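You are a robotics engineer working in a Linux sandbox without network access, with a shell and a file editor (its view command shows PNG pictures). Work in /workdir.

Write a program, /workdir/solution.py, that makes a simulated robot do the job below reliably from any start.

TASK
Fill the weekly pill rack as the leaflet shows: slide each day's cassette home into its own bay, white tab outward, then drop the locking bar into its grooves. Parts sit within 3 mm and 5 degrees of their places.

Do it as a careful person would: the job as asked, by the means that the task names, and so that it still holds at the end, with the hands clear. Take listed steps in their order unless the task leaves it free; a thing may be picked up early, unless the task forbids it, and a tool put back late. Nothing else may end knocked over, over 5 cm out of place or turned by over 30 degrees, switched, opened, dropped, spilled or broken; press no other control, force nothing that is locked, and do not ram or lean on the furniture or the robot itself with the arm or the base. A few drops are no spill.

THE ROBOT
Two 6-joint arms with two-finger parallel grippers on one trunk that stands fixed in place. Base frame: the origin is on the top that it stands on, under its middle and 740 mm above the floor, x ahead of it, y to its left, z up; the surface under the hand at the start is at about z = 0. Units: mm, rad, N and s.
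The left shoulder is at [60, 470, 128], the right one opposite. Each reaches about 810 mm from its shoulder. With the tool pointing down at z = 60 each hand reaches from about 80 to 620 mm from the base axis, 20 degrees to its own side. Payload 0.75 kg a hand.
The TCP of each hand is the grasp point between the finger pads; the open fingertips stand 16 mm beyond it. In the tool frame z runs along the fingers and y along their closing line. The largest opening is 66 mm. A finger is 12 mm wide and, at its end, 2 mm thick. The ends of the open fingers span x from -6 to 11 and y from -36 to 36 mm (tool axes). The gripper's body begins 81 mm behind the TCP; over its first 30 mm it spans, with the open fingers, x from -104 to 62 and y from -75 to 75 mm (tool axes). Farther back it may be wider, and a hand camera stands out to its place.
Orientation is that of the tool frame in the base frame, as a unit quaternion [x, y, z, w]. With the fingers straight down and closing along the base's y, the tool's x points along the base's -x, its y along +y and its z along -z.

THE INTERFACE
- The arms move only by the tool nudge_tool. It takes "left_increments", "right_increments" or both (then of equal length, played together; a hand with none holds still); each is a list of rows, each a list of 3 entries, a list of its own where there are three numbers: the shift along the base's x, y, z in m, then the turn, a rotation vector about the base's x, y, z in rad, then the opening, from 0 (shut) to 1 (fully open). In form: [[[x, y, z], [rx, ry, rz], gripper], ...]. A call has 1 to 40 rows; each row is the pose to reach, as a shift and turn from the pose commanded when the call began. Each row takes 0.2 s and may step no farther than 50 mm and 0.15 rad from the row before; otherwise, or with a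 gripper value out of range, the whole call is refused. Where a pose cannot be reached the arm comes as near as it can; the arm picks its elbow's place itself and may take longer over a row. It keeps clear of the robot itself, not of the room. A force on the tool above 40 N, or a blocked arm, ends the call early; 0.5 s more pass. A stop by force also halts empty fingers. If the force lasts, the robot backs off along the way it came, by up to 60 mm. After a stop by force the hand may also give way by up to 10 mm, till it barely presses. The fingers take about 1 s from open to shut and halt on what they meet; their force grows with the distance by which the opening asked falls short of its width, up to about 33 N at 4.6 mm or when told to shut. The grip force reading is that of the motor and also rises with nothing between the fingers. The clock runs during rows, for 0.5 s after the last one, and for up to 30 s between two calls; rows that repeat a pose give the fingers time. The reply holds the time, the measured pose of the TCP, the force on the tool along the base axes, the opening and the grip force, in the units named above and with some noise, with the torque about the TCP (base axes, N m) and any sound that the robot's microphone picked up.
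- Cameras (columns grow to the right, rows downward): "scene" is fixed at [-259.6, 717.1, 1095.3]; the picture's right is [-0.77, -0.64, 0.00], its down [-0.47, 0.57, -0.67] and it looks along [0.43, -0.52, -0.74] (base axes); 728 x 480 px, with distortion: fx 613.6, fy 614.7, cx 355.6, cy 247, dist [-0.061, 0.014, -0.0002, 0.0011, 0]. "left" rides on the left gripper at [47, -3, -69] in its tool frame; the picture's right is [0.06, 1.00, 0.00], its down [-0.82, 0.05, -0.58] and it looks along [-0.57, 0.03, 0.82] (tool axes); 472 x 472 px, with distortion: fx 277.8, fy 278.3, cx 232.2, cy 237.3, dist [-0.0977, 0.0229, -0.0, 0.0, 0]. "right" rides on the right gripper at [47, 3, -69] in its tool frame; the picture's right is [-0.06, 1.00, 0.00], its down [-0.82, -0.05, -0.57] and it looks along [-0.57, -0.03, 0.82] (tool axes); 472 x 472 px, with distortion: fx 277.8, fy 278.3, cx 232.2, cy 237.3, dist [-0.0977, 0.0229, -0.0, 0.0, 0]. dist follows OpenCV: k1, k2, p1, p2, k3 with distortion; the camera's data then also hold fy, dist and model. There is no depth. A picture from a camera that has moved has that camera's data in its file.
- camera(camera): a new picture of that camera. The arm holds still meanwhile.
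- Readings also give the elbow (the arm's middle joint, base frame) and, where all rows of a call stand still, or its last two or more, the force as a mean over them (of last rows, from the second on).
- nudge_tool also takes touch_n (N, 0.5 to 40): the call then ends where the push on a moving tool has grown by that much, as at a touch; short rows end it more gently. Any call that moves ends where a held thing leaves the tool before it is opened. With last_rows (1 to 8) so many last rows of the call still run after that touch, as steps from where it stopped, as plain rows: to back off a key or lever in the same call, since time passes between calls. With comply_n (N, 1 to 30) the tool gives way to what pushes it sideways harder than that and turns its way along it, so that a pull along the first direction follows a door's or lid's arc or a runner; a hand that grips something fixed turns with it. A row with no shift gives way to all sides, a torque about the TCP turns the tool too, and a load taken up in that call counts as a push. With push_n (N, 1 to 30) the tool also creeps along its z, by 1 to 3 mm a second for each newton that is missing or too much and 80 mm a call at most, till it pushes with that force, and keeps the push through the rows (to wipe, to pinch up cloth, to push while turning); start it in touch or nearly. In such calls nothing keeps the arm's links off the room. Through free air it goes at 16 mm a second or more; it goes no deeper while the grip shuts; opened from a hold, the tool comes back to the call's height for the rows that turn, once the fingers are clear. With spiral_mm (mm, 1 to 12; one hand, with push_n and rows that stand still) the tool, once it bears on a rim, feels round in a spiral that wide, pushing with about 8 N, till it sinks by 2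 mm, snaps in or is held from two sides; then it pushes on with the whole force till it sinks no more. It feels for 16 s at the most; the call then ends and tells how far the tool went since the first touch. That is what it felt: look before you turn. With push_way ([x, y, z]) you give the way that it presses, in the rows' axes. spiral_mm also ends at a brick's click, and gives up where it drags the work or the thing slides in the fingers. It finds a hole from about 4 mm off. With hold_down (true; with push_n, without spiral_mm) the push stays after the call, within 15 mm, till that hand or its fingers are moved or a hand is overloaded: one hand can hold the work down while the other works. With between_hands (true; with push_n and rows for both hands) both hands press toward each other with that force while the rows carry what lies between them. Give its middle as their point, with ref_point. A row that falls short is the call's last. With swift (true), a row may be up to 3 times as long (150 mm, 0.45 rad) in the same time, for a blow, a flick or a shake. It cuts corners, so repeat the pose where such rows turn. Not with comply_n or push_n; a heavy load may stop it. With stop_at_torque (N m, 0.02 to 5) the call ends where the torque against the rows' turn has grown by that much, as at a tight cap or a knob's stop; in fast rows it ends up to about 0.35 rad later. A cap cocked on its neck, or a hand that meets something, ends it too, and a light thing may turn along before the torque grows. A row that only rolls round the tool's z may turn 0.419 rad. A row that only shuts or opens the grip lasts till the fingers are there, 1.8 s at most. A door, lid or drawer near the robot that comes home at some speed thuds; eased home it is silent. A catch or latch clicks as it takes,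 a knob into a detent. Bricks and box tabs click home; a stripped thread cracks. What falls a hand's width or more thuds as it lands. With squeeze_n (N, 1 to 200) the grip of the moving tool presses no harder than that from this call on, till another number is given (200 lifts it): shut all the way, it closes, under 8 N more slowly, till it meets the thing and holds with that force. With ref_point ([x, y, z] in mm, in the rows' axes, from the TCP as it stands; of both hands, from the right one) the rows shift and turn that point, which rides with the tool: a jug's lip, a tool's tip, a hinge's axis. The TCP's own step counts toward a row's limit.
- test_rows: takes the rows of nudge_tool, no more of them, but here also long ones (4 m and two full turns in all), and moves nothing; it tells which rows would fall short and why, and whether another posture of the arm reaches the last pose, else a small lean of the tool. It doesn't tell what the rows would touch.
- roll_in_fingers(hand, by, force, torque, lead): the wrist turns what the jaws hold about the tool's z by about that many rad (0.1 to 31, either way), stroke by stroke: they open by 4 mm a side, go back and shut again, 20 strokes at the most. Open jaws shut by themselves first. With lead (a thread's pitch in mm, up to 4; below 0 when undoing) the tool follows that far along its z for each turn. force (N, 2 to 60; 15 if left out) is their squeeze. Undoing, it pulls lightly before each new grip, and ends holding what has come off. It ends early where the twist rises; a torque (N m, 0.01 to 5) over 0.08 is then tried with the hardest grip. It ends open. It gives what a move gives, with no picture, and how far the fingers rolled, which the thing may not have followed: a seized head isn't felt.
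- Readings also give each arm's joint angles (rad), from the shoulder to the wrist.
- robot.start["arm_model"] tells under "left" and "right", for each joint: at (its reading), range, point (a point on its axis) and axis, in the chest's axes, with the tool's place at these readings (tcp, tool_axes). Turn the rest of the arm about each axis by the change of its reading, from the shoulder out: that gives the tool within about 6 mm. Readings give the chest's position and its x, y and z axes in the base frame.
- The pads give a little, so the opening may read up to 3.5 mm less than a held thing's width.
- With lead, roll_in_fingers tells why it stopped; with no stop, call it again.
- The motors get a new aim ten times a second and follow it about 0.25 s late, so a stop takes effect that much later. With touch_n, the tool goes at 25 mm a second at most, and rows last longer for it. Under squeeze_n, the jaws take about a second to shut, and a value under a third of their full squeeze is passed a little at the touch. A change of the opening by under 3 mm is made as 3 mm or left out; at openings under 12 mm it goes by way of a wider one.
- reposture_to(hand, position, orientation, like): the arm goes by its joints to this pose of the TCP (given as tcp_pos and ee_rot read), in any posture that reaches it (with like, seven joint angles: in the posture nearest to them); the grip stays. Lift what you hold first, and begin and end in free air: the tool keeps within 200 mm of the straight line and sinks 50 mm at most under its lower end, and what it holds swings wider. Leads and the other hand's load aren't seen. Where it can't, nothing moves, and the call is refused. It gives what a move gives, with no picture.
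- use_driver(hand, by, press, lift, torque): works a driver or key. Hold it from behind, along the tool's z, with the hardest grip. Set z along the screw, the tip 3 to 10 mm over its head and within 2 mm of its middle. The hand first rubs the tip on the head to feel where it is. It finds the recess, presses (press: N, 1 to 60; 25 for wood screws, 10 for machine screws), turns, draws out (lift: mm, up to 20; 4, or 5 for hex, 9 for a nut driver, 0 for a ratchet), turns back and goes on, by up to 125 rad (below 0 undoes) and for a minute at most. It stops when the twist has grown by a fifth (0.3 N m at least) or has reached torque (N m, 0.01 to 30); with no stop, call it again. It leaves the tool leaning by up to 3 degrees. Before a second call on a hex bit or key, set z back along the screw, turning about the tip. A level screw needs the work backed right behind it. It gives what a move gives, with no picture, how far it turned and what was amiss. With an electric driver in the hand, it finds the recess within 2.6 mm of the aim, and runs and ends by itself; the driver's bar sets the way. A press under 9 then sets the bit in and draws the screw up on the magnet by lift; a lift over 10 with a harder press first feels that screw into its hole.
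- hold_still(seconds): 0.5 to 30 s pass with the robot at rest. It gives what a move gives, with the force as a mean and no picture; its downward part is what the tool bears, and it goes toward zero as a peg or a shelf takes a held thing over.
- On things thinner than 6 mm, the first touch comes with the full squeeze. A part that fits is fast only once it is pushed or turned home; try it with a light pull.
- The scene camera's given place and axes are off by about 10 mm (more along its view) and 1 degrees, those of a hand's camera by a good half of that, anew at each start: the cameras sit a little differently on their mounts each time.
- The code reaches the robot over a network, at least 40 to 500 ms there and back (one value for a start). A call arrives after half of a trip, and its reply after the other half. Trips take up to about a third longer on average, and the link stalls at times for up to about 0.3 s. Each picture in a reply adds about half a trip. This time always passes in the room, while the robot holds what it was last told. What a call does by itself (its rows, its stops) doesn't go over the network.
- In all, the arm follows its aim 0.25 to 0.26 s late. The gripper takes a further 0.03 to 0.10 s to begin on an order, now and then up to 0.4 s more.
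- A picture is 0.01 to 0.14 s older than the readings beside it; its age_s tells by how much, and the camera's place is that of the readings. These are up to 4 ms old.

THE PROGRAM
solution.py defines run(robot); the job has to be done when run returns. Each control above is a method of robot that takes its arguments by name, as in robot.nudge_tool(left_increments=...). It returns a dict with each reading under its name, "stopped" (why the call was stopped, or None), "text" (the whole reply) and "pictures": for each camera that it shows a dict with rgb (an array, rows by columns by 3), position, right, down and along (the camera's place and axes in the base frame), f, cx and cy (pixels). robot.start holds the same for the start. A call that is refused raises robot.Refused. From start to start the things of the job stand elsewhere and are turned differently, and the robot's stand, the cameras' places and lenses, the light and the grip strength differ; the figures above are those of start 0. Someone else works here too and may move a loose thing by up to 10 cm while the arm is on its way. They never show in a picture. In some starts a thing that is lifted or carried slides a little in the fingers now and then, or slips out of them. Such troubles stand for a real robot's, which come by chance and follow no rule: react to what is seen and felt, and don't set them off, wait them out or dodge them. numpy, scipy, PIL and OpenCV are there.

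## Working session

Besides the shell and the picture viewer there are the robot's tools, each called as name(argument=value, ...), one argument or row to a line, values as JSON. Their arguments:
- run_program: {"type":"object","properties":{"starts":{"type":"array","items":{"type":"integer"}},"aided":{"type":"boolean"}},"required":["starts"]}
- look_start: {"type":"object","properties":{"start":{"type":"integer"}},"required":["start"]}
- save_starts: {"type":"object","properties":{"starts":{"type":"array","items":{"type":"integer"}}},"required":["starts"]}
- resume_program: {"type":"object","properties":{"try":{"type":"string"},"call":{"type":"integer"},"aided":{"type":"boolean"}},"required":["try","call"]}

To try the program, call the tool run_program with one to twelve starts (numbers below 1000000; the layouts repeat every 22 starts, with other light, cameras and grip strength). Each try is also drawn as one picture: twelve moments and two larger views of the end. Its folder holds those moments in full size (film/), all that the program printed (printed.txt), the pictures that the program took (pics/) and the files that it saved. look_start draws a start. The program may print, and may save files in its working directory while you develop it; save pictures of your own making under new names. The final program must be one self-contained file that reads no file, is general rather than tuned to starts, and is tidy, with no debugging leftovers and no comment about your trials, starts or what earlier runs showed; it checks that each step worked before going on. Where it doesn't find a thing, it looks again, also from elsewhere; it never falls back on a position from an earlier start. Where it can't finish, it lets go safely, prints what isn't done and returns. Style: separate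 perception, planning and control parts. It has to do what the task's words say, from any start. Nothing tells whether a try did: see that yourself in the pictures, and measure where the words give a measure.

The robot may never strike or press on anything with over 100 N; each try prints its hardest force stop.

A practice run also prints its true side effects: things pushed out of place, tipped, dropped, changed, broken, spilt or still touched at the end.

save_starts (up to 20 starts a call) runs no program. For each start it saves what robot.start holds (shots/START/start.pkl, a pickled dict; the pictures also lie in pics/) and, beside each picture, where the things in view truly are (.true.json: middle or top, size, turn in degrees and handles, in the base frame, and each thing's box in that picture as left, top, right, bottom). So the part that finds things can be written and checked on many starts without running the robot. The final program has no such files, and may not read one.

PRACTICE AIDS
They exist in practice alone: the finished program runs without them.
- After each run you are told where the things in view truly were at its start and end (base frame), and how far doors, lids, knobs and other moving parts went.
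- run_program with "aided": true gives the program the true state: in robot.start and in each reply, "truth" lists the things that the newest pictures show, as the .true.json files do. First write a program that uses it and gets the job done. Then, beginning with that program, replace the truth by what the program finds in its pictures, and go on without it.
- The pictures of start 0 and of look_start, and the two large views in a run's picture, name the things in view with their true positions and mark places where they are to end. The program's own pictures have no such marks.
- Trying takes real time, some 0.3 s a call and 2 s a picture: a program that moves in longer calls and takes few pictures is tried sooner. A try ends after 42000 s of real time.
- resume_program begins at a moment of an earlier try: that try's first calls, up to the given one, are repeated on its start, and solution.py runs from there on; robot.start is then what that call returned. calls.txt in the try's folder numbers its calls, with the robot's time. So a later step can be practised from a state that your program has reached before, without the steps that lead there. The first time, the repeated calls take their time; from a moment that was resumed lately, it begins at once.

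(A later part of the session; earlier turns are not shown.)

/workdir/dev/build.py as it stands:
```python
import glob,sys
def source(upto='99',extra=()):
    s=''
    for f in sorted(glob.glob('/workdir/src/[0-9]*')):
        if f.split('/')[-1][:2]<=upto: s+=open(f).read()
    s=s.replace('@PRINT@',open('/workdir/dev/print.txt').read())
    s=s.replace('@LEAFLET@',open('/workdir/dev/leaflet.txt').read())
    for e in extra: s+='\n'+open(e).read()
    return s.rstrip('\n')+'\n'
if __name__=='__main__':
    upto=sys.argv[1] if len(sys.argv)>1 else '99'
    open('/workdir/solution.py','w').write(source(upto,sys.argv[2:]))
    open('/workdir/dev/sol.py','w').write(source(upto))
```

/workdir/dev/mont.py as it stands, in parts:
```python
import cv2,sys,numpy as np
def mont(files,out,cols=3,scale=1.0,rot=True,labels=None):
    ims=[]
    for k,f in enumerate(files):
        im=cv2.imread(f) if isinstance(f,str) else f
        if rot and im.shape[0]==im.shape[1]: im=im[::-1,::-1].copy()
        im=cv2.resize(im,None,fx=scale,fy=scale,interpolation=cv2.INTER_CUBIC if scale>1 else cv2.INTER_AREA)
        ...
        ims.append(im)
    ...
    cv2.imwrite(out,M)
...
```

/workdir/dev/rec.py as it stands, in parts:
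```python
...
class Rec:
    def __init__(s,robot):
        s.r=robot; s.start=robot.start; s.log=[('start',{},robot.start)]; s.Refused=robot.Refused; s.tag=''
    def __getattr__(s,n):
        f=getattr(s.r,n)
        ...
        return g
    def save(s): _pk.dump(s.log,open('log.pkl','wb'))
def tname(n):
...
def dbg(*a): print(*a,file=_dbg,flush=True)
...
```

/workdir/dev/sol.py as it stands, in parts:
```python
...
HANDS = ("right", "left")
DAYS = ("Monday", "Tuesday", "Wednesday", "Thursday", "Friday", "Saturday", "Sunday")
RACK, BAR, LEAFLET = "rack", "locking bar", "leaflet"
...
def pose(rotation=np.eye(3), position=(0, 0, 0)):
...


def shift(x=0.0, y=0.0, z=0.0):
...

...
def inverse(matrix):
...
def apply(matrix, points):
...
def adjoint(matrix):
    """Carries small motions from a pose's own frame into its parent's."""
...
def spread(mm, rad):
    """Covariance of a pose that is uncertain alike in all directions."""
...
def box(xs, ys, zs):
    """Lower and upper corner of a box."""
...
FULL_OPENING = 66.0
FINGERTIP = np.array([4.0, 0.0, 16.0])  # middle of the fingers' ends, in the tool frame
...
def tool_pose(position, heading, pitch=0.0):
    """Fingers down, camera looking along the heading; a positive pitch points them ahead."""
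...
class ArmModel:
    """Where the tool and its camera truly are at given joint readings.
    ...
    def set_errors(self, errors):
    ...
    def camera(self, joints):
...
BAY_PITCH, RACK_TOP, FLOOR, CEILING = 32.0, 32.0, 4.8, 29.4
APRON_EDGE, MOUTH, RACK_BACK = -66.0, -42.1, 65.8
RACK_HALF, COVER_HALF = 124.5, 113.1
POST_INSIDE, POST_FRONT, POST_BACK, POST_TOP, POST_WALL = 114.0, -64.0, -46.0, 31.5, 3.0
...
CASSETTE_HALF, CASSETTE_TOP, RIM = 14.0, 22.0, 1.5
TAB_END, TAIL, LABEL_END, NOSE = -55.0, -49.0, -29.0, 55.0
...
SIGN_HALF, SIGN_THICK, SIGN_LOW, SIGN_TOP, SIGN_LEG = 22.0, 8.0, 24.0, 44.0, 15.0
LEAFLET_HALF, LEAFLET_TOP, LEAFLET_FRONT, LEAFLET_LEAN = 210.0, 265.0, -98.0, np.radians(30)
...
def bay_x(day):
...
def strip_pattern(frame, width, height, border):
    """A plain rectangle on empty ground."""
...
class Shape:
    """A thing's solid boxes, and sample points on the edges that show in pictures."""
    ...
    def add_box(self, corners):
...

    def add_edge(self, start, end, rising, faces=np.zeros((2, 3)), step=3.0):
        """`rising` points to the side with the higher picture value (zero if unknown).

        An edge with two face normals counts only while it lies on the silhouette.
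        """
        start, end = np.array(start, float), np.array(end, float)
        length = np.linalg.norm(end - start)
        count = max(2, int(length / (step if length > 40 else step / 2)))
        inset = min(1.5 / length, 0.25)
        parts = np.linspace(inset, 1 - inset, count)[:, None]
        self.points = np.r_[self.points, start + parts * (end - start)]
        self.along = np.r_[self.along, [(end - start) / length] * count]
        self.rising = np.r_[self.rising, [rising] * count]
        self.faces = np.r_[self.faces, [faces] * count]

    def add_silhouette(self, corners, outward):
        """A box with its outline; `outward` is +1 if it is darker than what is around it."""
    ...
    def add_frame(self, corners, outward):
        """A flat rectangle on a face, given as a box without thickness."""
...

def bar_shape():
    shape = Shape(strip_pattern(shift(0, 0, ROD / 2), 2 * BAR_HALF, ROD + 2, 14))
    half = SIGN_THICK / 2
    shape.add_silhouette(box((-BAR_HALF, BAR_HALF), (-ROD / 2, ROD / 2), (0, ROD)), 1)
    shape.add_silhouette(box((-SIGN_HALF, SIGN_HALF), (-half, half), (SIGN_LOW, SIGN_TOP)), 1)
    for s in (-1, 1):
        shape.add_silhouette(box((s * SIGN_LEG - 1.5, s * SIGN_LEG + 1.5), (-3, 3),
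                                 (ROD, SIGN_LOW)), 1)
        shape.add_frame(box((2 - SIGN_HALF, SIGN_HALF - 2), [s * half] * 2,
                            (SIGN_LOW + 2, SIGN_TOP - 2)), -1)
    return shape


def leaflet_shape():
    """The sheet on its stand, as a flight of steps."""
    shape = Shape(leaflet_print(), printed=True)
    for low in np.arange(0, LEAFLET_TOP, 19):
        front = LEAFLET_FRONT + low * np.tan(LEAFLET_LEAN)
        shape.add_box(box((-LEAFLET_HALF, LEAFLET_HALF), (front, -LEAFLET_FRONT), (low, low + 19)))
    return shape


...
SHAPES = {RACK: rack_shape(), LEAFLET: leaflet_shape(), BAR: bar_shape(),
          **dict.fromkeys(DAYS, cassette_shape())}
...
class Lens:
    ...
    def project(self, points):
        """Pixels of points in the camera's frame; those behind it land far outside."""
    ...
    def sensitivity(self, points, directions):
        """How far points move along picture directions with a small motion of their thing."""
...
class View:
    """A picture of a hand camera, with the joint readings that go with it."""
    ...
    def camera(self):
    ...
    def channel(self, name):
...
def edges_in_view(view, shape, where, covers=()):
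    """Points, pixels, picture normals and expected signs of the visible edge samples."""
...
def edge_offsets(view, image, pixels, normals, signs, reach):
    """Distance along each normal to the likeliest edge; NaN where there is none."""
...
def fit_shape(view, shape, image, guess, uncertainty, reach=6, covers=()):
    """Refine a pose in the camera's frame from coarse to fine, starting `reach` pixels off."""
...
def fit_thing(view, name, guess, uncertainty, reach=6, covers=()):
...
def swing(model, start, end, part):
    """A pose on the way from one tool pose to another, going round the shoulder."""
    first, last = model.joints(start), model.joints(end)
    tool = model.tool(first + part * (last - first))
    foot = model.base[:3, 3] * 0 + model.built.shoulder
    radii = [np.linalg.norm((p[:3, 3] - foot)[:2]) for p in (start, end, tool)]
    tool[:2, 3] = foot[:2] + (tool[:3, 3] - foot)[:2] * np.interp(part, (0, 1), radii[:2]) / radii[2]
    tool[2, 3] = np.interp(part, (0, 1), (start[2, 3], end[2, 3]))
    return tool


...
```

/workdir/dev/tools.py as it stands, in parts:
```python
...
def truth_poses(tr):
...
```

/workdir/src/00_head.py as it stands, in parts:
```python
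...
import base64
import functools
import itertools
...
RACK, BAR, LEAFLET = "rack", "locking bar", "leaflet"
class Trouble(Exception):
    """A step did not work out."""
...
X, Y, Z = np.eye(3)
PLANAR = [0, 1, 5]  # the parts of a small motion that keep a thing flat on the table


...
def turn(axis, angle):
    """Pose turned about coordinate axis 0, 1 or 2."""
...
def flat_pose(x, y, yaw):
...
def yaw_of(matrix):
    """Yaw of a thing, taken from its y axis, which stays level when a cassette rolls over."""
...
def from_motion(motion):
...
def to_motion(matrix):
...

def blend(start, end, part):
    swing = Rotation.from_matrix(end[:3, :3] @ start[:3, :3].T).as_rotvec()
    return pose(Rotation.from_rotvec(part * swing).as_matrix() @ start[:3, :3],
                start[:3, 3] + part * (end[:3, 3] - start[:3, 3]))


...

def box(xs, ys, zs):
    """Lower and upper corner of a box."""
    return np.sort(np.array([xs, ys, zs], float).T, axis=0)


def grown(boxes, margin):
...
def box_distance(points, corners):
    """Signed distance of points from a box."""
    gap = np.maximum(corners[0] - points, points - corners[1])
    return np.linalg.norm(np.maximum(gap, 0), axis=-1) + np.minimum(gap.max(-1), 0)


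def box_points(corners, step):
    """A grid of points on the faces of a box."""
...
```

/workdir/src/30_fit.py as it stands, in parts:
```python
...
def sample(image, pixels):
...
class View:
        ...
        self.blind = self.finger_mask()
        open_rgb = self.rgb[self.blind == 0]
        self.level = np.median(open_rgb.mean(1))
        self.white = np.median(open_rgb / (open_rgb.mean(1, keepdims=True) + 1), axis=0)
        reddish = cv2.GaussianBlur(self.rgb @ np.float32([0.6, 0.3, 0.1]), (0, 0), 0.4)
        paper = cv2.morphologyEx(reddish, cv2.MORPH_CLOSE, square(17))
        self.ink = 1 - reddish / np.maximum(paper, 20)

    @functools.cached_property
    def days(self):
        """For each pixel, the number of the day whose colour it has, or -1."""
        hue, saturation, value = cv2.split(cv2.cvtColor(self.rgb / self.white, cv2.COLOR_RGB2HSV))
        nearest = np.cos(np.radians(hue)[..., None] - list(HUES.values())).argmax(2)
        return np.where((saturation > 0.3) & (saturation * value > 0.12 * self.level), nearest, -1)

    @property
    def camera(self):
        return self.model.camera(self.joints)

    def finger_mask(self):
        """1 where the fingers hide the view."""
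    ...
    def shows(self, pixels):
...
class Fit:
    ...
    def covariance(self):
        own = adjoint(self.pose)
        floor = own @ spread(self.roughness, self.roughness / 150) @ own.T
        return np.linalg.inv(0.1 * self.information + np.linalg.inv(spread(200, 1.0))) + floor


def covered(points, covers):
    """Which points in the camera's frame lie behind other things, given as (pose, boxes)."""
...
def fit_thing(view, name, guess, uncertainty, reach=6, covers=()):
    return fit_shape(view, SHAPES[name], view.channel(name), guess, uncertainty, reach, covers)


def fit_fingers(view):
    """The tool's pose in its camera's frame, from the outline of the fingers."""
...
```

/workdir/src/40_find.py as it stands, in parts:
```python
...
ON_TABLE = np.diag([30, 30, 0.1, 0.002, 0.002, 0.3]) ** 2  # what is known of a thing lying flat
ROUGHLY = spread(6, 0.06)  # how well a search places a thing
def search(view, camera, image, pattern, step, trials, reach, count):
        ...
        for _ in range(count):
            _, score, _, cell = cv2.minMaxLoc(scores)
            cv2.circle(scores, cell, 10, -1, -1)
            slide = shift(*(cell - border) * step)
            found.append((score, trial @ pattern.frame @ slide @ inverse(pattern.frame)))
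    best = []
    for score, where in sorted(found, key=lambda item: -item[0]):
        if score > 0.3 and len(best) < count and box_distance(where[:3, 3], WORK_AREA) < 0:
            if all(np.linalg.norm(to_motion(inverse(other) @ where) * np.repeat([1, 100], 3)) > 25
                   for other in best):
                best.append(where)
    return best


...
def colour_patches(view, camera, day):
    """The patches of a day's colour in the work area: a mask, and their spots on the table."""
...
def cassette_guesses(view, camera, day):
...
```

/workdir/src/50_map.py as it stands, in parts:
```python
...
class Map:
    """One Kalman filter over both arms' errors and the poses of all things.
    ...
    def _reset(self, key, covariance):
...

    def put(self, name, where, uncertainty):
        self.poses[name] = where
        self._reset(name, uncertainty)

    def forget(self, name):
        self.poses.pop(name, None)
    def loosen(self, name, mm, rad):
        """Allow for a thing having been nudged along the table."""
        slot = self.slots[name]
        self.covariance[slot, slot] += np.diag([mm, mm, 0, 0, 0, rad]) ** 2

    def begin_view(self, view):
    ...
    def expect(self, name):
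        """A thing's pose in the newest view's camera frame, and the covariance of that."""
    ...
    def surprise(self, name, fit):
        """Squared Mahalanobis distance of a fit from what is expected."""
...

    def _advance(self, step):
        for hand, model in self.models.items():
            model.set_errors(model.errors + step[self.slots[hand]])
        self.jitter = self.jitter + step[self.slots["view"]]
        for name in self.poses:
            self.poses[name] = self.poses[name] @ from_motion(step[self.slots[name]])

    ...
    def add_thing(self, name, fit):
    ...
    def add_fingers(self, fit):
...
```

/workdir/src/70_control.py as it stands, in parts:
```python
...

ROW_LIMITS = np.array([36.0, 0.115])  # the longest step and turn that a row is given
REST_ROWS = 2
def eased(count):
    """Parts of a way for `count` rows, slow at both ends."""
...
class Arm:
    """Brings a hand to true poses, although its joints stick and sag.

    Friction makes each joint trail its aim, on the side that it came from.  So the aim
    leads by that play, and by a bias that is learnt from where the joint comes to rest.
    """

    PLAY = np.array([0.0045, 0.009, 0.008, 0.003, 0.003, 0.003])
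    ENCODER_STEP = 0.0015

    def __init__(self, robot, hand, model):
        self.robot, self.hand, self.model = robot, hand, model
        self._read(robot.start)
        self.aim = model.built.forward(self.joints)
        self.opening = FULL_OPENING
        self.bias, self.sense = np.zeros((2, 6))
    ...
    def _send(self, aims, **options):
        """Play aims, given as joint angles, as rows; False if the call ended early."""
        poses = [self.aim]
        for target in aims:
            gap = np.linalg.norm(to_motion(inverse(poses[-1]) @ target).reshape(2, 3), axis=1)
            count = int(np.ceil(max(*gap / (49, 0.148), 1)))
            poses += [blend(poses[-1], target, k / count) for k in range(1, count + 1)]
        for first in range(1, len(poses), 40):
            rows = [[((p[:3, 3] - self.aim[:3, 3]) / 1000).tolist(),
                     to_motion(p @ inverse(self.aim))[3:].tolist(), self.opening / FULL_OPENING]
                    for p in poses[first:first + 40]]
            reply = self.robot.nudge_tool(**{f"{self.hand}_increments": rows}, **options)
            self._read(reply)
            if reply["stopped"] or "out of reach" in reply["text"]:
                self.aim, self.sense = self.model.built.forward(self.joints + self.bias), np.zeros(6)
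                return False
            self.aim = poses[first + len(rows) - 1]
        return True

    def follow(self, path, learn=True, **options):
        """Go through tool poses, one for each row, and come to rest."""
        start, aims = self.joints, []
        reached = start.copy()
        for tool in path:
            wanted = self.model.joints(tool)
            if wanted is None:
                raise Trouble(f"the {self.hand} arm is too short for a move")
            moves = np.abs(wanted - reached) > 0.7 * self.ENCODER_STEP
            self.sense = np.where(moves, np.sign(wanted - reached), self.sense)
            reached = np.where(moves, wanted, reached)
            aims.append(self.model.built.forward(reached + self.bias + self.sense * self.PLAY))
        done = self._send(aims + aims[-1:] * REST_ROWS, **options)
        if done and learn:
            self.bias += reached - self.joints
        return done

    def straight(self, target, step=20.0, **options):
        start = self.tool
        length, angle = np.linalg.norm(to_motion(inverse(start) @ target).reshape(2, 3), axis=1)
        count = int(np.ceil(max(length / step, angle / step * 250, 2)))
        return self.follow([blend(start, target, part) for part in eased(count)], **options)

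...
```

```bash
cd /workdir && python - <<'E'
s=open('src/70_control.py').read()
s=s.replace("PLAY = np.array([0.0045, 0.009, 0.008, 0.003, 0.003, 0.003])","PLAY = np.array([0.0042, 0.0075, 0.0055, 0.0012, 0.0012, 0.002])").replace("self.bias += reached - self.joints","self.bias += 0.6 * (reached - self.joints)").replace("0.7 * self.ENCODER_STEP","0.8 * self.ENCODER_STEP")
open('src/70_control.py','w').write(s)
E
python dev/build.py 70; cd dev; cat >> tools.py <<'E'
def load_views(path,errors=None):
    L=pickle.load(open(path,'rb')); st=L[0][2]
    lens=Lens(st['pictures']['right']); M={h:ArmModel(st,h) for h in HANDS}
    if errors:
        for h in M: M[h].set_errors(errors[h])
    w={h:66 for h in HANDS}; out=[]
    for i,(n,kw,o) in enumerate(L):
        for h in HANDS: w[h]=o.get(h+'_grip_width',w[h])
        if n=='camera' and kw['camera'] in HANDS:
            h=kw['camera']; out.append((kw['tag'],(h,lens,M[h],o['pictures'][h],w[h]),truth_poses(o['truth']) if 'truth' in o else None))
    return out,M
def crop(view,items,centre,half,scale,raw=None):
    c=np.round(centre).astype(int); im=np.clip(view.rgb[...,::-1],0,255).astype(np.uint8) if raw is None else raw[...,::-1].copy()
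    A=np.array([[scale,0,scale*(half-c[0])],[0,scale,scale*(half-c[1])]],float)
    im=cv2.warpAffine(im,A,(2*half*scale,)*2,flags=cv2.INTER_CUBIC)
    for shape,where in items:
        for p in edges_in_view(view,shape,where)[1]:
            cv2.circle(im,tuple(np.round((A@np.r_[p,1])*16).astype(int)),14,(255,0,255),-1,cv2.LINE_AA,4)
    return im
E
cat > t7.py <<'E'
from tools import *
E,P,R0,C0,B=pickle.load(open('../runs/006_start1/state.pkl','rb'))
V,M=load_views('../runs/006_start1/log.pkl',pickle.load(open('err1.pkl','rb')))
R=V[5][2][RACK]@shift(-2,11.35); G=R@inverse(V[5][2][RACK])
ims=[]
for tag,a,T in [x for x in V if x[0]=='post'][1:6]:
    v=View(*a); f=fit_thing(v,RACK,inverse(v.camera)@R,spread(3,.02),8)
    ims.append(crop(v,[(SHAPES[RACK],f.pose)],v.lens.project(apply(f.pose,[119,-55,25])),45,5,a[3]['rgb']))
for tag,a,T in [x for x in V if x[0]=='bar'][1:4:2]:
    v=View(*a); f=fit_thing(v,BAR,inverse(v.camera)@G@T[BAR],spread(3,.02),8)
    ims.append(crop(v,[],v.lens.project(apply(f.pose,[0,0,25])),75,3,a[3]['rgb']))
for tag,a,T in [x for x in V if x[0]=='cas'][5:6]:
    v=View(*a); f=fit_thing(v,'Friday',inverse(v.camera)@G@T['Friday'],spread(3,.02),8)
    ims.append(crop(v,[(SHAPES['Friday'],f.pose)],v.lens.project(apply(f.pose,[0,-30,18])),75,3,a[3]['rgb']))
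mont(ims,'../v/a.png',4,1)
E
python t7.py
```

```text
(no output)
```

View /workdir/v/a.png

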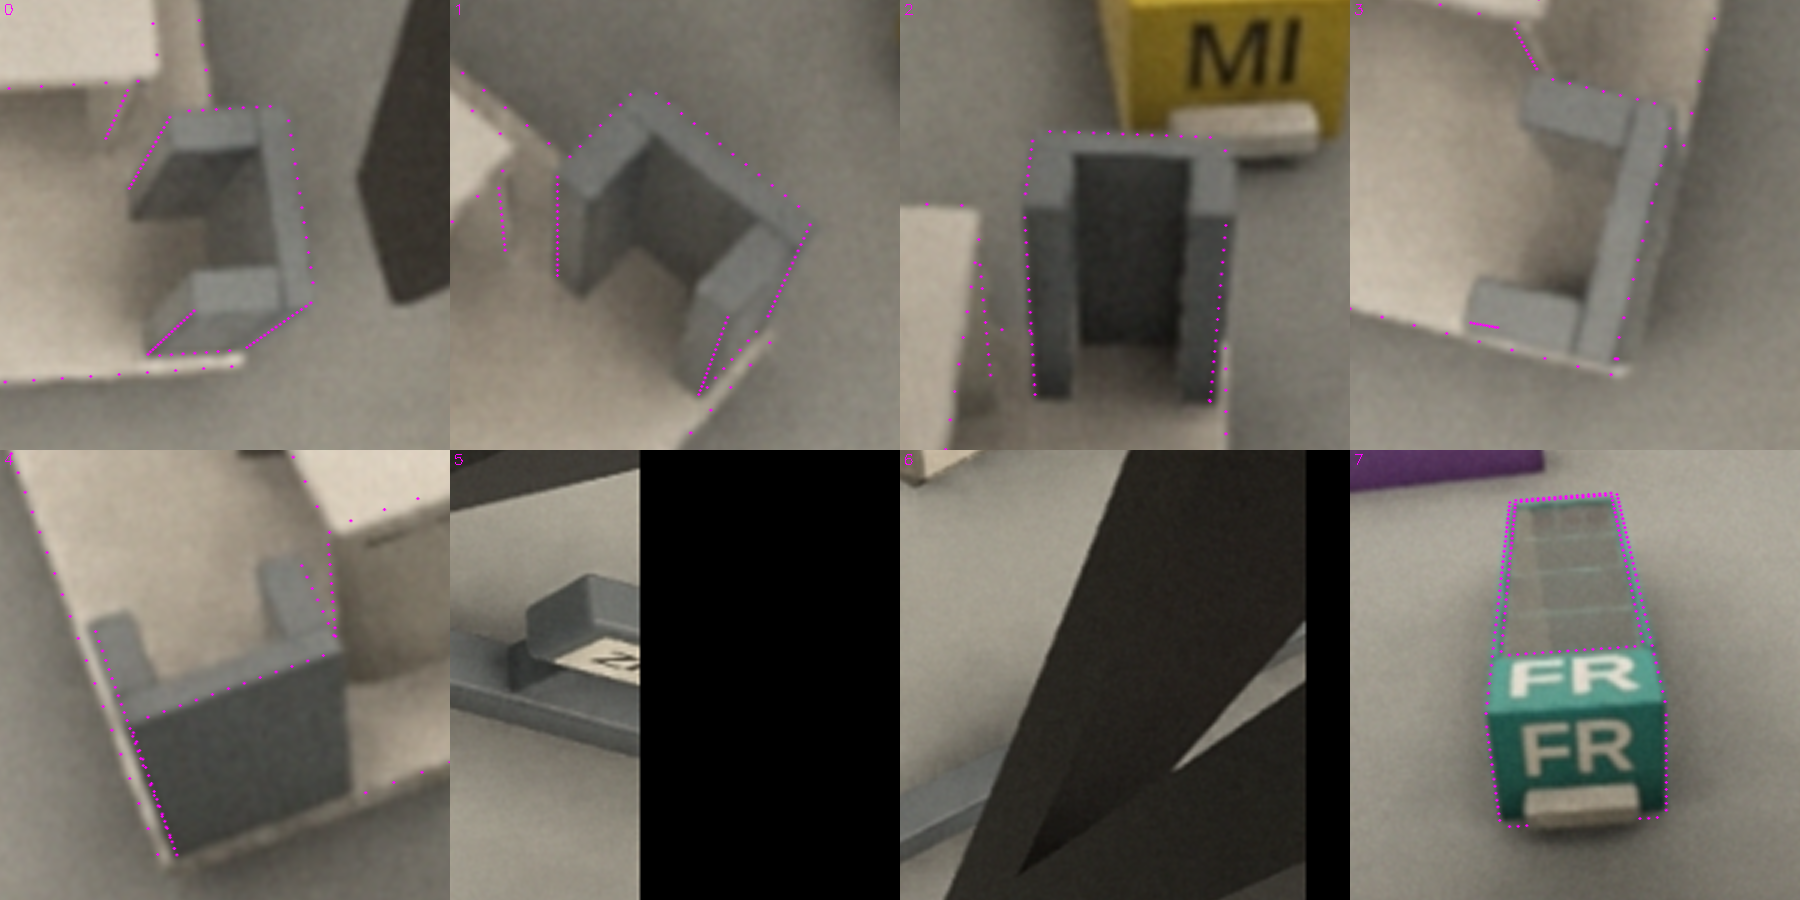

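```bash
cd /workdir/dev && cat >> tools.py <<'E'
def refine(params,build,data,iters=4,reach=2.5,verbose=True):
    """data: list of [view,image,pose,uncertainty]; params: names of sol constants"""
    for it in range(iters):
        shape=build(); D=[]
        for p in params:
            setattr(sol,p,getattr(sol,p)+1e-3); s2=build(); setattr(sol,p,getattr(sol,p)-1e-3)
            if len(s2.points)!=len(shape.points):
                setattr(sol,p,getattr(sol,p)-1e-3); s2=build(); setattr(sol,p,getattr(sol,p)+1e-3); D.append((shape.points-s2.points)/1e-3)
            else: D.append((s2.points-shape.points)/1e-3)
        D=np.array(D); H=np.eye(len(params))*.5; g=np.zeros(len(params)); res=[]
        for d in data:
            v,im,where,U=d[:4]; f=fit_shape(v,shape,im,where,U,3); d[2]=f.pose
            pts,px,nm,sg,_=edges_in_view(v,shape,f.pose)
            off=edge_offsets(v,im,px,nm,sg,reach*(2 if it==0 else 1)); k=~np.isnan(off); pts,nm,off=pts[k],nm[k],off[k]
            idx=np.linalg.norm(apply(inverse(f.pose),pts)[:,None]-shape.points,axis=2).argmin(1)
            J=v.lens.sensitivity(pts,nm); Jp=np.einsum('nc,pnc->np',J[:,:3]@f.pose[:3,:3],D[:,idx])
            w=1/(1+(off/(2 if it<2 else .7))**2); A=J.T@(J*w[:,None])+np.linalg.inv(U)+(f.information if shape.printed else 0); Bm=J.T@(Jp*w[:,None])
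            H+=Jp.T@(Jp*w[:,None])-Bm.T@np.linalg.solve(A,Bm); g+=Jp.T@(w*off)-(0 if shape.printed else Bm.T@np.linalg.solve(A,J.T@(w*off))); res+=list(np.abs(off))
        st=np.linalg.solve(H,g)
        for p,s in zip(params,st): setattr(sol,p,getattr(sol,p)+s)
    if verbose: print('median px %.2f'%np.median(res),{p:(round(float(getattr(sol,p)),2),round(float(e),2)) for p,e in zip(params,np.sqrt(np.diag(np.linalg.inv(H))))})
E
cat > t8.py <<'E'
from tools import *
err=pickle.load(open('err1.pkl','rb'))
V,M=load_views('../runs/006_start1/log.pkl',err)
R=V[5][2][RACK]@shift(-2,11.35); G=R@inverse(V[5][2][RACK])
data=[]
for tag,a,T in [x for x in V if x[0]=='post'][0:6]:
    v=View(*a); f=fit_thing(v,RACK,inverse(v.camera)@R,spread(3,.02),8); data.append([v,v.grey,f.pose,spread(1,.01)])
sol.GF,sol.GB,sol.GE=-61.,-50.,122.; sol.POST_FRONT=-65.; sol.DIV=1.; sol.PO=124.5
def build():
    s=sol; sh=Shape(SHAPES[RACK].pattern,True); w,c=s.RACK_HALF,s.COVER_HALF
    sh.add_box(box((-w,w),(s.APRON_EDGE,s.RACK_BACK),(0,s.FLOOR))); sh.add_box(box((-c,c),(s.MOUTH,s.RACK_BACK),(s.CEILING,32)))
    sh.add_edge((-c,s.RACK_BACK,32),(c,s.RACK_BACK,32),-Y); sh.add_edge((-c,s.MOUTH,s.CEILING),(c,s.MOUTH,s.CEILING),Z,faces=np.array([-Y,-Z]))
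    sh.add_edge((-w,s.APRON_EDGE,s.FLOOR),(w,s.APRON_EDGE,s.FLOOR),Y+Z)
    for x in (np.arange(8)-3.5)*32:
        sh.add_box(box((x-s.DIV,x+s.DIV),(s.MOUTH,s.RACK_BACK),(s.FLOOR,s.CEILING)))
        for k in (-1,1):
            if abs(x+k)<c-1: sh.add_edge((x+k*s.DIV,s.MOUTH,s.FLOOR+6),(x+k*s.DIV,s.MOUTH,s.CEILING-1),-k*X)
    for k in(-1,1):
        sh.add_edge((k*c,s.MOUTH,32),(k*c,s.RACK_BACK,32),-k*X); sh.add_edge((k*w,-44,s.FLOOR),(k*w,s.RACK_BACK,s.FLOOR),-k*X)
        i,o,e,t,F,Bk,fl=k*s.POST_INSIDE,k*s.PO,k*s.GE,s.POST_TOP,s.POST_FRONT,s.POST_BACK,s.FLOOR
        sh.add_box(box((i,o),(F,s.GF),(fl,t))); sh.add_box(box((i,o),(s.GB,Bk),(fl,t))); sh.add_box(box((e,o),(F,Bk),(fl,t)))
        sil=lambda a,b,n1,n2,r: sh.add_edge(a,b,r,np.array([n1,n2]),1.5)
        sil((i,F,fl),(i,F,t),-Y,-k*X,-Y-k*X); sil((i,Bk,fl),(i,Bk,t),Y,-k*X,Y-k*X); sil((i,s.GF,fl),(i,s.GF,t),Y,-k*X,Y-k*X); sil((i,s.GB,fl),(i,s.GB,t),-Y,-k*X,-Y-k*X)
        sil((i,F,fl),(o,F,fl),-Y,-Z,-Y); sil((i,Bk,t),(e,Bk,t),Y,Z,Y); sil((i,F,t),(e,F,t),-Y,Z,-Y)
        # top against visible wall: faces (n,-Z) is a 'silhouette' iff n faces the eye
        sil((i,s.GF,t),(e,s.GF,t),Y,-Z,-Y+Z); sil((i,s.GB,t),(e,s.GB,t),-Y,-Z,Y+Z); sil((e,s.GF,t),(e,s.GB,t),-k*X,-Z,k*X+Z); sil((o,F,t),(o,Bk,t),k*X,-Z,-k*X+Z)
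        sil((i,F,t),(i,s.GF,t),-k*X,-Z,k*X+Z); sil((i,Bk,t),(i,s.GB,t),-k*X,-Z,k*X+Z); sil((e,s.GF,fl),(e,s.GB,fl),-k*X,-Z,-k*X); sil((o,F,t),(o,Bk,t),k*X,Z,k*X)
    return sh
PR='GF GB GE PO POST_FRONT POST_BACK POST_INSIDE POST_TOP FLOOR CEILING MOUTH RACK_BACK RACK_HALF COVER_HALF APRON_EDGE DIV'.split()
st=pickle.load(open('/workdir/shots/1/start.pkl','rb')); lens=Lens(st['pictures']['right'])
for e in [e for e in pickle.load(open('/workdir/runs/003_start1/log.pkl','rb')) if e[0]=='pic' and e[2]=='rack']+[e for e in pickle.load(open('/workdir/runs/004_start1/log.pkl','rb')) if e[0]=='pic' and e[2]=='rack']:
    v=View(e[1],lens,M[e[1]],e[3]['pictures'][e[1]],66); f=fit_thing(v,RACK,inverse(v.camera)@R,spread(3,.02),8)
    if f.likeness>.95: data.append([v,v.grey,f.pose,spread(1,.01)])
print(len(data)); refine(PR,build,data,5)
data=[]
for tag,a,T in [x for x in V if x[0]=='cas']:
    v=View(*a); f=fit_thing(v,'Friday',inverse(v.camera)@G@T['Friday'],spread(3,.02),8); g=adjoint(f.pose); data.append([v,v.channel('Friday'),f.pose,spread(1,.01)])
refine('CASSETTE_HALF CASSETTE_TOP RIM TAIL LABEL_END'.split(),cassette_shape,data,5)
for d in data: print((d[0].camera@d[2])[:3,3],end='')
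E
python t8.py
```

```text
76
median px 0.20 {'GF': (-60.38, 0.04), 'GB': (-49.65, 0.02), 'GE': (121.92, 0.03), 'PO': (121.96, 0.02), 'POST_FRONT': (-64.39, 0.02), 'POST_BACK': (-45.67, 0.02), 'POST_INSIDE': (113.94, 0.02), 'POST_TOP': (31.26, 0.03), 'FLOOR': (5.06, 0.03), 'CEILING': (29.39, 0.04), 'MOUTH': (-42.1, 0.01), 'RACK_BACK': (65.41, 0.02), 'RACK_HALF': (124.61, 0.02), 'COVER_HALF': (113.27, 0.02), 'APRON_EDGE': (-65.82, 0.01), 'DIV': (0.89, 0.01)}
median px 0.24 {'CASSETTE_HALF': (14.13, 0.04), 'CASSETTE_TOP': (21.85, 0.18), 'RIM': (1.92, 0.04), 'TAIL': (-47.72, 0.22), 'LABEL_END': (-30.35, 0.19)}
[ 300.07 -344.93   -1.14][ 299.34 -345.48   -1.06][ 299.38 -344.08   -0.51][ 299.52 -344.72   -0.79][ 300.28 -344.11    0.57][ 301.87 -344.43   -0.26][ 299.61 -344.28    0.73][ 300.13 -344.47    0.03]
```

```bash
cd /workdir && python - <<'E'
s=open('src/20_models.in').read()
a=s.index('BAY_PITCH, RACK_TOP'); b=s.index('LEAFLET_HALF, LEAF')
s=s[:a]+'''BAY_PITCH, RACK_TOP, FLOOR, CEILING = 32.0, 32.0, 5.0, 29.4
APRON_EDGE, MOUTH, RACK_BACK = -65.8, -42.1, 65.5
RACK_HALF, COVER_HALF = 124.5, 113.2
POST_INSIDE, POST_FRONT, POST_BACK, POST_TOP = 114.0, -64.4, -45.6, 31.3
GROOVE, GROOVE_HALF, GROOVE_END = -55.0, 5.4, 122.0

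CASSETTE_HALF, CASSETTE_TOP, RIM = 14.1, 22.0, 1.9
TAB_END, TAIL, LABEL_END, NOSE = -55.0, -47.8, -30.4, 55.0
HOME = 8.0  # a cassette's origin along the bay when it is pushed home
HUES = dict(zip(DAYS, np.radians([2, 26, 48, 123, 180, 224, 273])))

BAR_HALF, ROD = 121.0, 10.0
SIGN_HALF, SIGN_THICK, SIGN_LOW, SIGN_TOP = 25.0, 8.0, 24.0, 44.0
LABEL_HALF, LABEL_LOW, LABEL_TOP = 23.0, 26.0, 42.0
LEG, LEG_HALF, LEG_THICK = 17.0, 1.5, 6.0

'''+s[b:]
s=s.replace('''    inner, outer, end = s * POST_INSIDE, s * RACK_HALF, s * (RACK_HALF - POST_WALL)
    front, back = POST_FRONT + POST_WALL, POST_BACK - POST_WALL
''','''    inner, outer, end = s * POST_INSIDE, s * RACK_HALF, s * GROOVE_END
    front, back = GROOVE - GROOVE_HALF, GROOVE + GROOVE_HALF
''').replace("APRON_EDGE + 0.3","APRON_EDGE").replace("shape.add_edge((x + s, MOUTH, FLOOR + 6), (x + s, MOUTH, CEILING - 1), -s * X)","face = x + 0.9 * s\n                shape.add_edge((face, MOUTH, FLOOR + 6), (face, MOUTH, CEILING - 1), -s * X)").replace("box((x - 1, x + 1), (MOUTH","box((x - 0.9, x + 0.9), (MOUTH")
s=s.replace('''        shape.add_silhouette(box((s * SIGN_LEG - 1.5, s * SIGN_LEG + 1.5), (-3, 3),
                                 (ROD, SIGN_LOW)), 1)
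        shape.add_frame(box((2 - SIGN_HALF, SIGN_HALF - 2), [s * half] * 2,
                            (SIGN_LOW + 2, SIGN_TOP - 2)), -1)
''','''        shape.add_box(box((s * LEG - LEG_HALF, s * LEG + LEG_HALF), (-LEG_THICK / 2, LEG_THICK / 2),
                          (ROD, SIGN_LOW)))
        shape.add_frame(box((-LABEL_HALF, LABEL_HALF), [s * half] * 2, (LABEL_LOW, LABEL_TOP)), -1)
''').replace("(TAB_END, TAIL), (4, 8)","(TAB_END, TAIL), (2, 6)")
open('src/20_models.in','w').write(s)
E
python dev/build.py 70; cd dev; cat > t9.py <<'E'
from tools import *
err=pickle.load(open('err1.pkl','rb'))
V,M=load_views('../runs/006_start1/log.pkl',err)
T=V[5][2]; R=T[RACK]@shift(-2,11.35); G=R@inverse(T[RACK])
B=G@truth_poses(pickle.load(open('lay.pkl','rb'))[1])[BAR]
A=[a for tag,a,T in V if tag=='bar']; lens=A[0][1]
A+=[('left',lens,M['left'],e[3]['pictures']['left'],66) for e in pickle.load(open('/workdir/runs/003_start1/log.pkl','rb')) if e[0]=='pic' and e[2]=='bar']
data=[];raw=[]
for a in A:
    v=View(*a); f=fit_thing(v,BAR,inverse(v.camera)@B,spread(2,.01),10); print(round(f.seen,2),round(f.matched,2),end=' | ')
    if f.seen>.45: data.append([v,v.grey,f.pose,spread(.5,.003)]); raw.append(a[3]['rgb'])
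sol.RW=10.;sol.RH=10.
def build():
    s=sol; sh=bar_shape0()
    return sh
def bar_shape0():
    s=sol; sh=Shape(); half=s.SIGN_THICK/2
    sh.add_silhouette(box((-s.BAR_HALF,s.BAR_HALF),(-s.RW/2,s.RW/2),(0,s.RH)),1)
    sh.add_silhouette(box((-s.SIGN_HALF,s.SIGN_HALF),(-half,half),(s.SIGN_LOW,s.SIGN_TOP)),1)
    for k in(-1,1):
        sh.add_silhouette(box((k*s.LEG-s.LEG_HALF,k*s.LEG+s.LEG_HALF),(-s.LEG_THICK/2,s.LEG_THICK/2),(s.RH,s.SIGN_LOW)),1)
        sh.add_frame(box((-s.LABEL_HALF,s.LABEL_HALF),[k*half]*2,(s.LABEL_LOW,s.LABEL_TOP)),-1)
    return sh
refine('BAR_HALF RW RH SIGN_HALF SIGN_THICK SIGN_LOW SIGN_TOP LABEL_HALF LABEL_LOW LABEL_TOP LEG LEG_HALF LEG_THICK'.split(),build,data,8,3.5)
ims=[crop(d[0],[(build(),d[2])],lens.project(apply(d[2],[0,0,25])),75,3,r) for d,r in zip(data,raw)]
mont(ims[-4:],'../v/a.png',4,1)
E
python t9.py
```

```text
0.82 0.69 | 0.45 0.82 | 0.31 0.89 | 0.25 0.9 | 0.35 0.73 | 1.0 0.78 | 0.0 0.0 | 0.84 0.57 | 0.44 0.6 | 1.0 0.7 | 0.74 0.54 | 0.88 0.69 | 0.51 0.74 | median px 0.22 {'BAR_HALF': (121.99, 0.19), 'RW': (10.23, 0.1), 'RH': (10.82, 0.19), 'SIGN_HALF': (23.7, 0.08), 'SIGN_THICK': (8.27, 0.09), 'SIGN_LOW': (22.36, 0.45), 'SIGN_TOP': (43.05, 0.18), 'LABEL_HALF': (21.48, 0.09), 'LABEL_LOW': (28.87, 0.24), 'LABEL_TOP': (41.49, 0.19), 'LEG': (16.3, 0.09), 'LEG_HALF': (1.51, 0.09), 'LEG_THICK': (6.89, 0.19)}
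```

View /workdir/v/a.png

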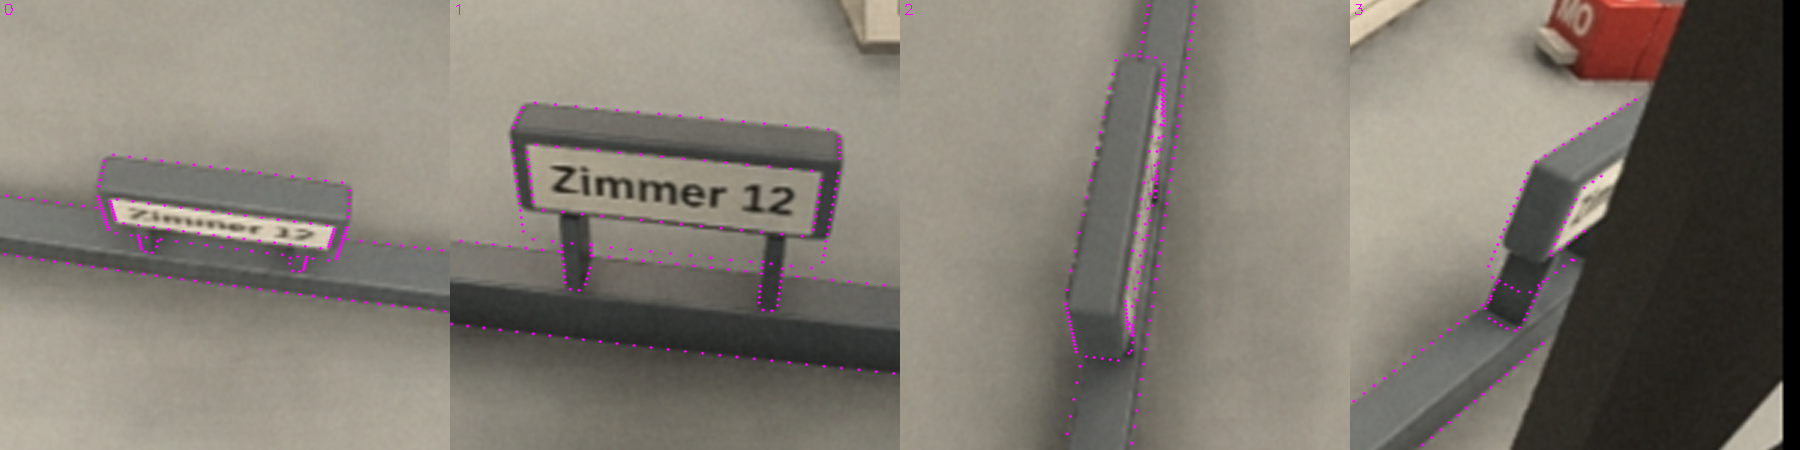

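```bash
cd /workdir/dev && python - <<'E'
s=open('t9.py').read()
s=s.replace("sol.RW=10.;sol.RH=10.","sol.RW=10.;sol.RH=12.;sol.RB=0.;sol.SIGN_LOW=28.;sol.LABEL_LOW=30.;sol.SIGN_HALF=23.8;sol.LABEL_HALF=21.5;sol.LEG=16.3").replace("(0,s.RH)","(s.RB,s.RH)").replace("'BAR_HALF RW RH SIGN_HALF SIGN_THICK SIGN_LOW SIGN_TOP","'RB RW RH SIGN_HALF SIGN_THICK SIGN_LOW")
s=s.replace("mont(ims","print([(d[0].camera@d[2])[2,3].round(1) for d in data])\n#mont(ims")
open('t9.py','w').write(s)
E
python t9.py | cut -d'|' -f14-
```

```text
 median px 0.22 {'RB': (1.37, 0.2), 'RW': (10.21, 0.1), 'RH': (12.06, 0.16), 'SIGN_HALF': (23.62, 0.08), 'SIGN_THICK': (8.13, 0.08), 'SIGN_LOW': (29.44, 0.21), 'LABEL_HALF': (21.24, 0.09), 'LABEL_LOW': (29.71, 0.26), 'LABEL_TOP': (42.38, 0.19), 'LEG': (16.15, 0.07), 'LEG_HALF': (1.47, 0.07), 'LEG_THICK': (6.99, 0.17)}
[np.float64(-1.5), np.float64(-1.0), np.float64(-4.8), np.float64(-1.7), np.float64(-1.3), np.float64(-0.9), np.float64(-2.0)]
```

```bash
cd /workdir && python - <<'E'
s=open('src/20_models.in').read()
s=s.replace('''BAR_HALF, ROD = 121.0, 10.0
SIGN_HALF, SIGN_THICK, SIGN_LOW, SIGN_TOP = 25.0, 8.0, 24.0, 44.0
LABEL_HALF, LABEL_LOW, LABEL_TOP = 23.0, 26.0, 42.0
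LEG, LEG_HALF, LEG_THICK = 17.0, 1.5, 6.0
''','''BAR_HALF, ROD_HALF, ROD_TOP = 121.0, 5.1, 11.3
SIGN_HALF, SIGN_THICK, SIGN_LOW, SIGN_TOP = 23.6, 4.1, 28.7, 43.3
''')
a=s.index('def bar_shape'); b=s.index('def leaflet_shape')
s=s[:a]+'''def bar_shape():
    """A rod that bears a sign on two legs; the sign has a white label on both faces."""
    shape = Shape(strip_pattern(shift(0, 0, ROD_TOP / 2), 2 * BAR_HALF, 13, 14))
    shape.add_silhouette(box((-BAR_HALF, BAR_HALF), (-ROD_HALF, ROD_HALF), (0.6, ROD_TOP)), 1)
    shape.add_silhouette(box((-SIGN_HALF, SIGN_HALF), (-SIGN_THICK, SIGN_THICK),
                             (SIGN_LOW, SIGN_TOP)), 1)
    for s in (-1, 1):
        shape.add_silhouette(box((s * 14.7, s * 17.6), (-3.5, 3.5), (ROD_TOP, SIGN_LOW)), 1)
        shape.add_frame(box((-21.2, 21.2), [s * SIGN_THICK] * 2, (29.2, 41.7)), -1)
    return shape


'''+s[b:]
s=s.replace('''    shape.add_box(box((-9, 9), (TAB_END, TAIL), (2, 6)))
''','''    shape.add_box(box((-TAB_HALF, TAB_HALF), (TAB_END, TAIL), (TAB_LOW, TAB_TOP)))
    shape.add_edge((-TAB_HALF, TAIL, TAB_TOP), (TAB_HALF, TAIL, TAB_TOP), Z)
''').replace("HOME = 8.0 ","TAB_HALF, TAB_LOW, TAB_TOP = 9.0, 2.0, 6.0\nHOME = 8.0 ")
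s=s.replace('''    def add_edge(self''','''    @functools.cached_property
    def skin(self):
        return np.concatenate([box_points(corners, 12) for corners in self.boxes])

    def add_edge(self''',1)
open('src/20_models.in','w').write(s)
s=open('src/00_head.py').read()
s=s.replace('''    gap = np.maximum(corners[0] - points, points - corners[1])''','''    gap = np.maximum(corners[..., 0, :] - points, points - corners[..., 1, :])''')
s=s.replace('''def blend(''','''def separation(first, second):
    """How far two poses are apart: distance and angle."""
    return np.linalg.norm(to_motion(inverse(first) @ second).reshape(2, 3), axis=1)


def blend(''').replace('''def box(xs''','''def carried(covariance, matrix):
    """A covariance in a pose's own frame, expressed in its parent's."""
    return adjoint(matrix) @ covariance @ adjoint(matrix).T


def box(xs''')
s=s.replace("PLANAR = [0, 1, 5]  # the parts of a small motion that keep a thing flat on the table\n","")
open('src/00_head.py','w').write(s)
s=open('src/30_fit.py').read()
s=s.replace('''        own = adjoint(self.pose)
        floor = own @ spread(self.roughness, self.roughness / 150) @ own.T
''','''        floor = carried(spread(self.roughness, self.roughness / 120), self.pose)
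''').replace('''    return fit_shape(view, SHAPES[name], view.channel(name), guess, uncertainty, reach, covers)
''','''    fit = fit_shape(view, SHAPES[name], view.channel(name), guess, uncertainty, reach, covers)
    fit.roughness = {RACK: 0.2, LEAFLET: 3.0}.get(name, 0.7)
    return fit
''').replace("(saturation > 0.3) & (saturation * value > 0.12 * self.level)","(saturation > 0.22) & (saturation * value > 0.1 * self.level)")
open('src/30_fit.py','w').write(s)
s=open('src/40_find.py').read()
s=s.replace('''            if all(np.linalg.norm(to_motion(inverse(other) @ where) * np.repeat([1, 100], 3)) > 25
                   for other in best):''','''            if all(separation(other, where) @ (1, 100) > 25 for other in best):''')
s=s.rstrip('\n')+'''


def guesses_for(name, view, camera):
    if name in DAYS:
        return cassette_guesses(view, camera, name)
    return {RACK: rack_guesses, LEAFLET: leaflet_guesses, BAR: bar_guesses}[name](view, camera)


def label_at_tail(view, day, where, covers):
    """Whether a cassette's top is coloured at the tail and clear at the nose."""
    levels = []
    for ys in ((TAIL + 1, LABEL_END - 1), (NOSE - 20, NOSE - 5)):
        points = apply(where, box_points(box((-10, 10), ys, [CASSETTE_TOP] * 2), 1.5))
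        pixels = view.lens.project(points)
        pixels = pixels[view.shows(pixels) & ~covered(points, covers)]
        if len(pixels) < 0.3 * len(points):
            return False
        levels.append(np.percentile(sample(view.channel(day), pixels[None]), 65))
    return levels[0] > max(1.7 * levels[1], 0.1 * view.level)


def convincing(name, fit):
    if SHAPES[name].printed:
        return fit.likeness > (0.85 if name == RACK else 0.6)
    return fit.matched > 0.55 and fit.seen > 0.4


'''
open('src/40_find.py','w').write(s)
E
cat > src/55_watch.py <<'E'
class Watcher:
    """Keeps the map up to date with each picture, and finds what is missing from it."""

    SURPRISING = 30.0  # a fit that is this far from the map means that the thing has moved
    IN_HAND = np.diag([0.5, 3, 2, 0.05, 0.01, 0.01]) ** 2  # how a held thing may have slid

    def __init__(self, world):
        self.world = world
        self.loose = list(SHAPES)  # the things that are neither in a hand nor in the rack
        self.hints = {}  # spots where a missing thing may be
        self.bar_facing = X
        self.load = []  # the thing in the hand that took the newest picture, as a cover

    def covers(self, name):
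        to_camera = inverse(self.world.camera())
        return self.load + [(to_camera @ where, SHAPES[other].boxes)
                            for other, where in self.world.poses.items() if other != name]

    def see(self, view, held=None, in_hand=None):
        """Take in a view; returns the names of the things that it showed."""
        self.world.begin_view(view)
        self.load = [(inverse(view.model.mount) @ in_hand, SHAPES[held].boxes)] if held else []
        known = [name for name in self.loose if name in self.world.poses]
        seen = {name for name in known if self._follow(name)}
        return seen | {name for name in self.loose
                       if name not in self.world.poses and self._find(name)}

    def _share_in_view(self, name, where):
        """How much of a thing the newest view would show, and how far away that is."""
        view, shape = self.world.view, SHAPES[name]
        points = shape.points
        if shape.printed:
            inked = shape.pattern.image > 0.5
            points = np.c_[shape.pattern.x[inked], shape.pattern.y[inked]][::20]
            points = apply(shape.pattern.frame, np.c_[points, np.zeros(len(points))])
        points = apply(where, points)
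        shown = view.shows(view.lens.project(points)) & ~covered(points, self.covers(name))
        return shown.mean(), points[shown], np.linalg.norm(points.mean(0))

    def _follow(self, name):
        world, view = self.world, self.world.view
        where, uncertainty = world.expect(name)
        share, points, distance = self._share_in_view(name, where)
        if share < (0.05 if name == RACK else 0.4) or distance > 600:
            return False
        slopes = view.lens.sensitivity(points[::10], np.full((len(points[::10]), 2), 0.7))
        reach = 3 + 3 * np.sqrt(((slopes @ uncertainty) * slopes).sum(1).max())
        if reach < 24:
            fit = fit_thing(view, name, where, 4 * uncertainty + carried(spread(1, 0.01), where),
                            max(reach, 6), self.covers(name))
            if convincing(name, fit) and self._enter(name, fit, world.poses[name]):
                return True
        if share > 0.3 and self._find(name):
            return True
        if share > 0.8 and distance < 350 and reach < 12:
            self.hints[name] = [world.poses[name][:2, 3]]
            world.forget(name)
        return False

    def _find(self, name):
        view, camera, covers = self.world.view, self.world.camera(), self.covers(name)
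        found = []
        for guess in guesses_for(name, view, camera):
            if name == BAR and guess[:3, 1] @ self.bar_facing < 0:
                guess = guess @ turn(2, np.pi)
            where = inverse(camera) @ guess
            fit = fit_thing(view, name, where, carried(ROUGHLY, where), 10, covers)
            if (convincing(name, fit) and self._share_in_view(name, fit.pose)[0] > 0.4
                    and (name not in DAYS or label_at_tail(view, name, fit.pose, covers))):
                found.append((fit.likeness + fit.matched, fit, guess))
        if found:
            return self._enter(name, *max(found, key=lambda item: item[0])[1:])
        if name in DAYS:
            self.hints.setdefault(name, []).extend(colour_patches(view, camera, name)[1][:1])
        return False

    def _enter(self, name, fit, resting):
        """Add a fit to the map; `resting` gives the height and the side that the thing lies on."""
        world = self.world
        before = world.poses.get(name)
        if before is None or world.surprise(name, fit) > self.SURPRISING:
            seen = world.camera() @ fit.pose
            slide = turn(2, yaw_of(seen) - yaw_of(resting)) @ pose(resting[:3, :3])
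            place = shift(*seen[:2, 3], resting[2, 3]) @ slide
            if world.surprise_if_put(name, place, ON_TABLE, fit) > self.SURPRISING:
                return False
            world.put(name, place, ON_TABLE)
        world.add_thing(name, fit)
        self.hints.pop(name, None)
        if name == BAR:
            self.bar_facing = world.poses[BAR][:3, 1]
        return True

    def in_hand(self, name, before):
        """The held thing's pose in the tool frame by the newest view, or None."""
        view = self.world.view
        where = inverse(view.model.mount) @ before
        self.load = []
        for slid, reach in ((1, 6), (9, 20)):
            fit = fit_thing(view, name, where, carried(slid * self.IN_HAND, where), reach,
                            self.covers(name))
            if fit.matched > 0.6:
                return view.model.mount @ fit.pose
        return None

    def in_bay(self, day, depths):
        """A cassette's pose in the rack's frame, looked for at these depths of its bay."""
        view, rack = self.world.view, inverse(self.world.camera()) @ self.world.poses[RACK]
        guided = np.diag([0.7, 4, 0.2, 0.002, 0.002, 0.015]) ** 2
        found = []
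        for depth in depths:
            where = rack @ shift(bay_x(day), depth, FLOOR)
            fit = fit_thing(view, day, where, carried(guided, where), 8, self.covers(day))
            if fit.matched > 0.55:
                found.append((fit.matched * fit.seen, inverse(rack) @ fit.pose))
        return max(found, key=lambda item: item[0])[1] if found else None


E
python - <<'E'
s=open('/workdir/src/50_map.py').read()
s=s.replace('''    def put(self, name, where, uncertainty):
        self.poses[name] = where
        self._reset(name, uncertainty)
''','''    def put(self, name, where, uncertainty):
        """Enter a thing anew; the uncertainty is given along the base's axes."""
        self.poses[name] = where
        self._reset(name, carried(uncertainty, pose(where[:3, :3].T)))
''').replace('''        self.covariance[slot, slot] += np.diag([mm, mm, 0, 0, 0, rad]) ** 2
''','''        self.covariance[slot, slot] += np.diag([mm, mm, 0, 0, 0, rad]) ** 2
''').replace('''    def _advance(''','''    def surprise_if_put(self, name, where, uncertainty, fit):
        trial = copy.copy(self)
        trial.poses, trial.covariance = dict(self.poses), self.covariance.copy()
        trial.put(name, where, uncertainty)
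        return trial.surprise(name, fit)

    def _advance(''')
open('/workdir/src/50_map.py','w').write(s)
s=open('/workdir/src/00_head.py').read()
s=s.replace("import functools","import copy\nimport functools")
open('/workdir/src/00_head.py','w').write(s)
E
cat > src/60_plan.py <<'E'
# ======================================================================================
# Planning
# ======================================================================================

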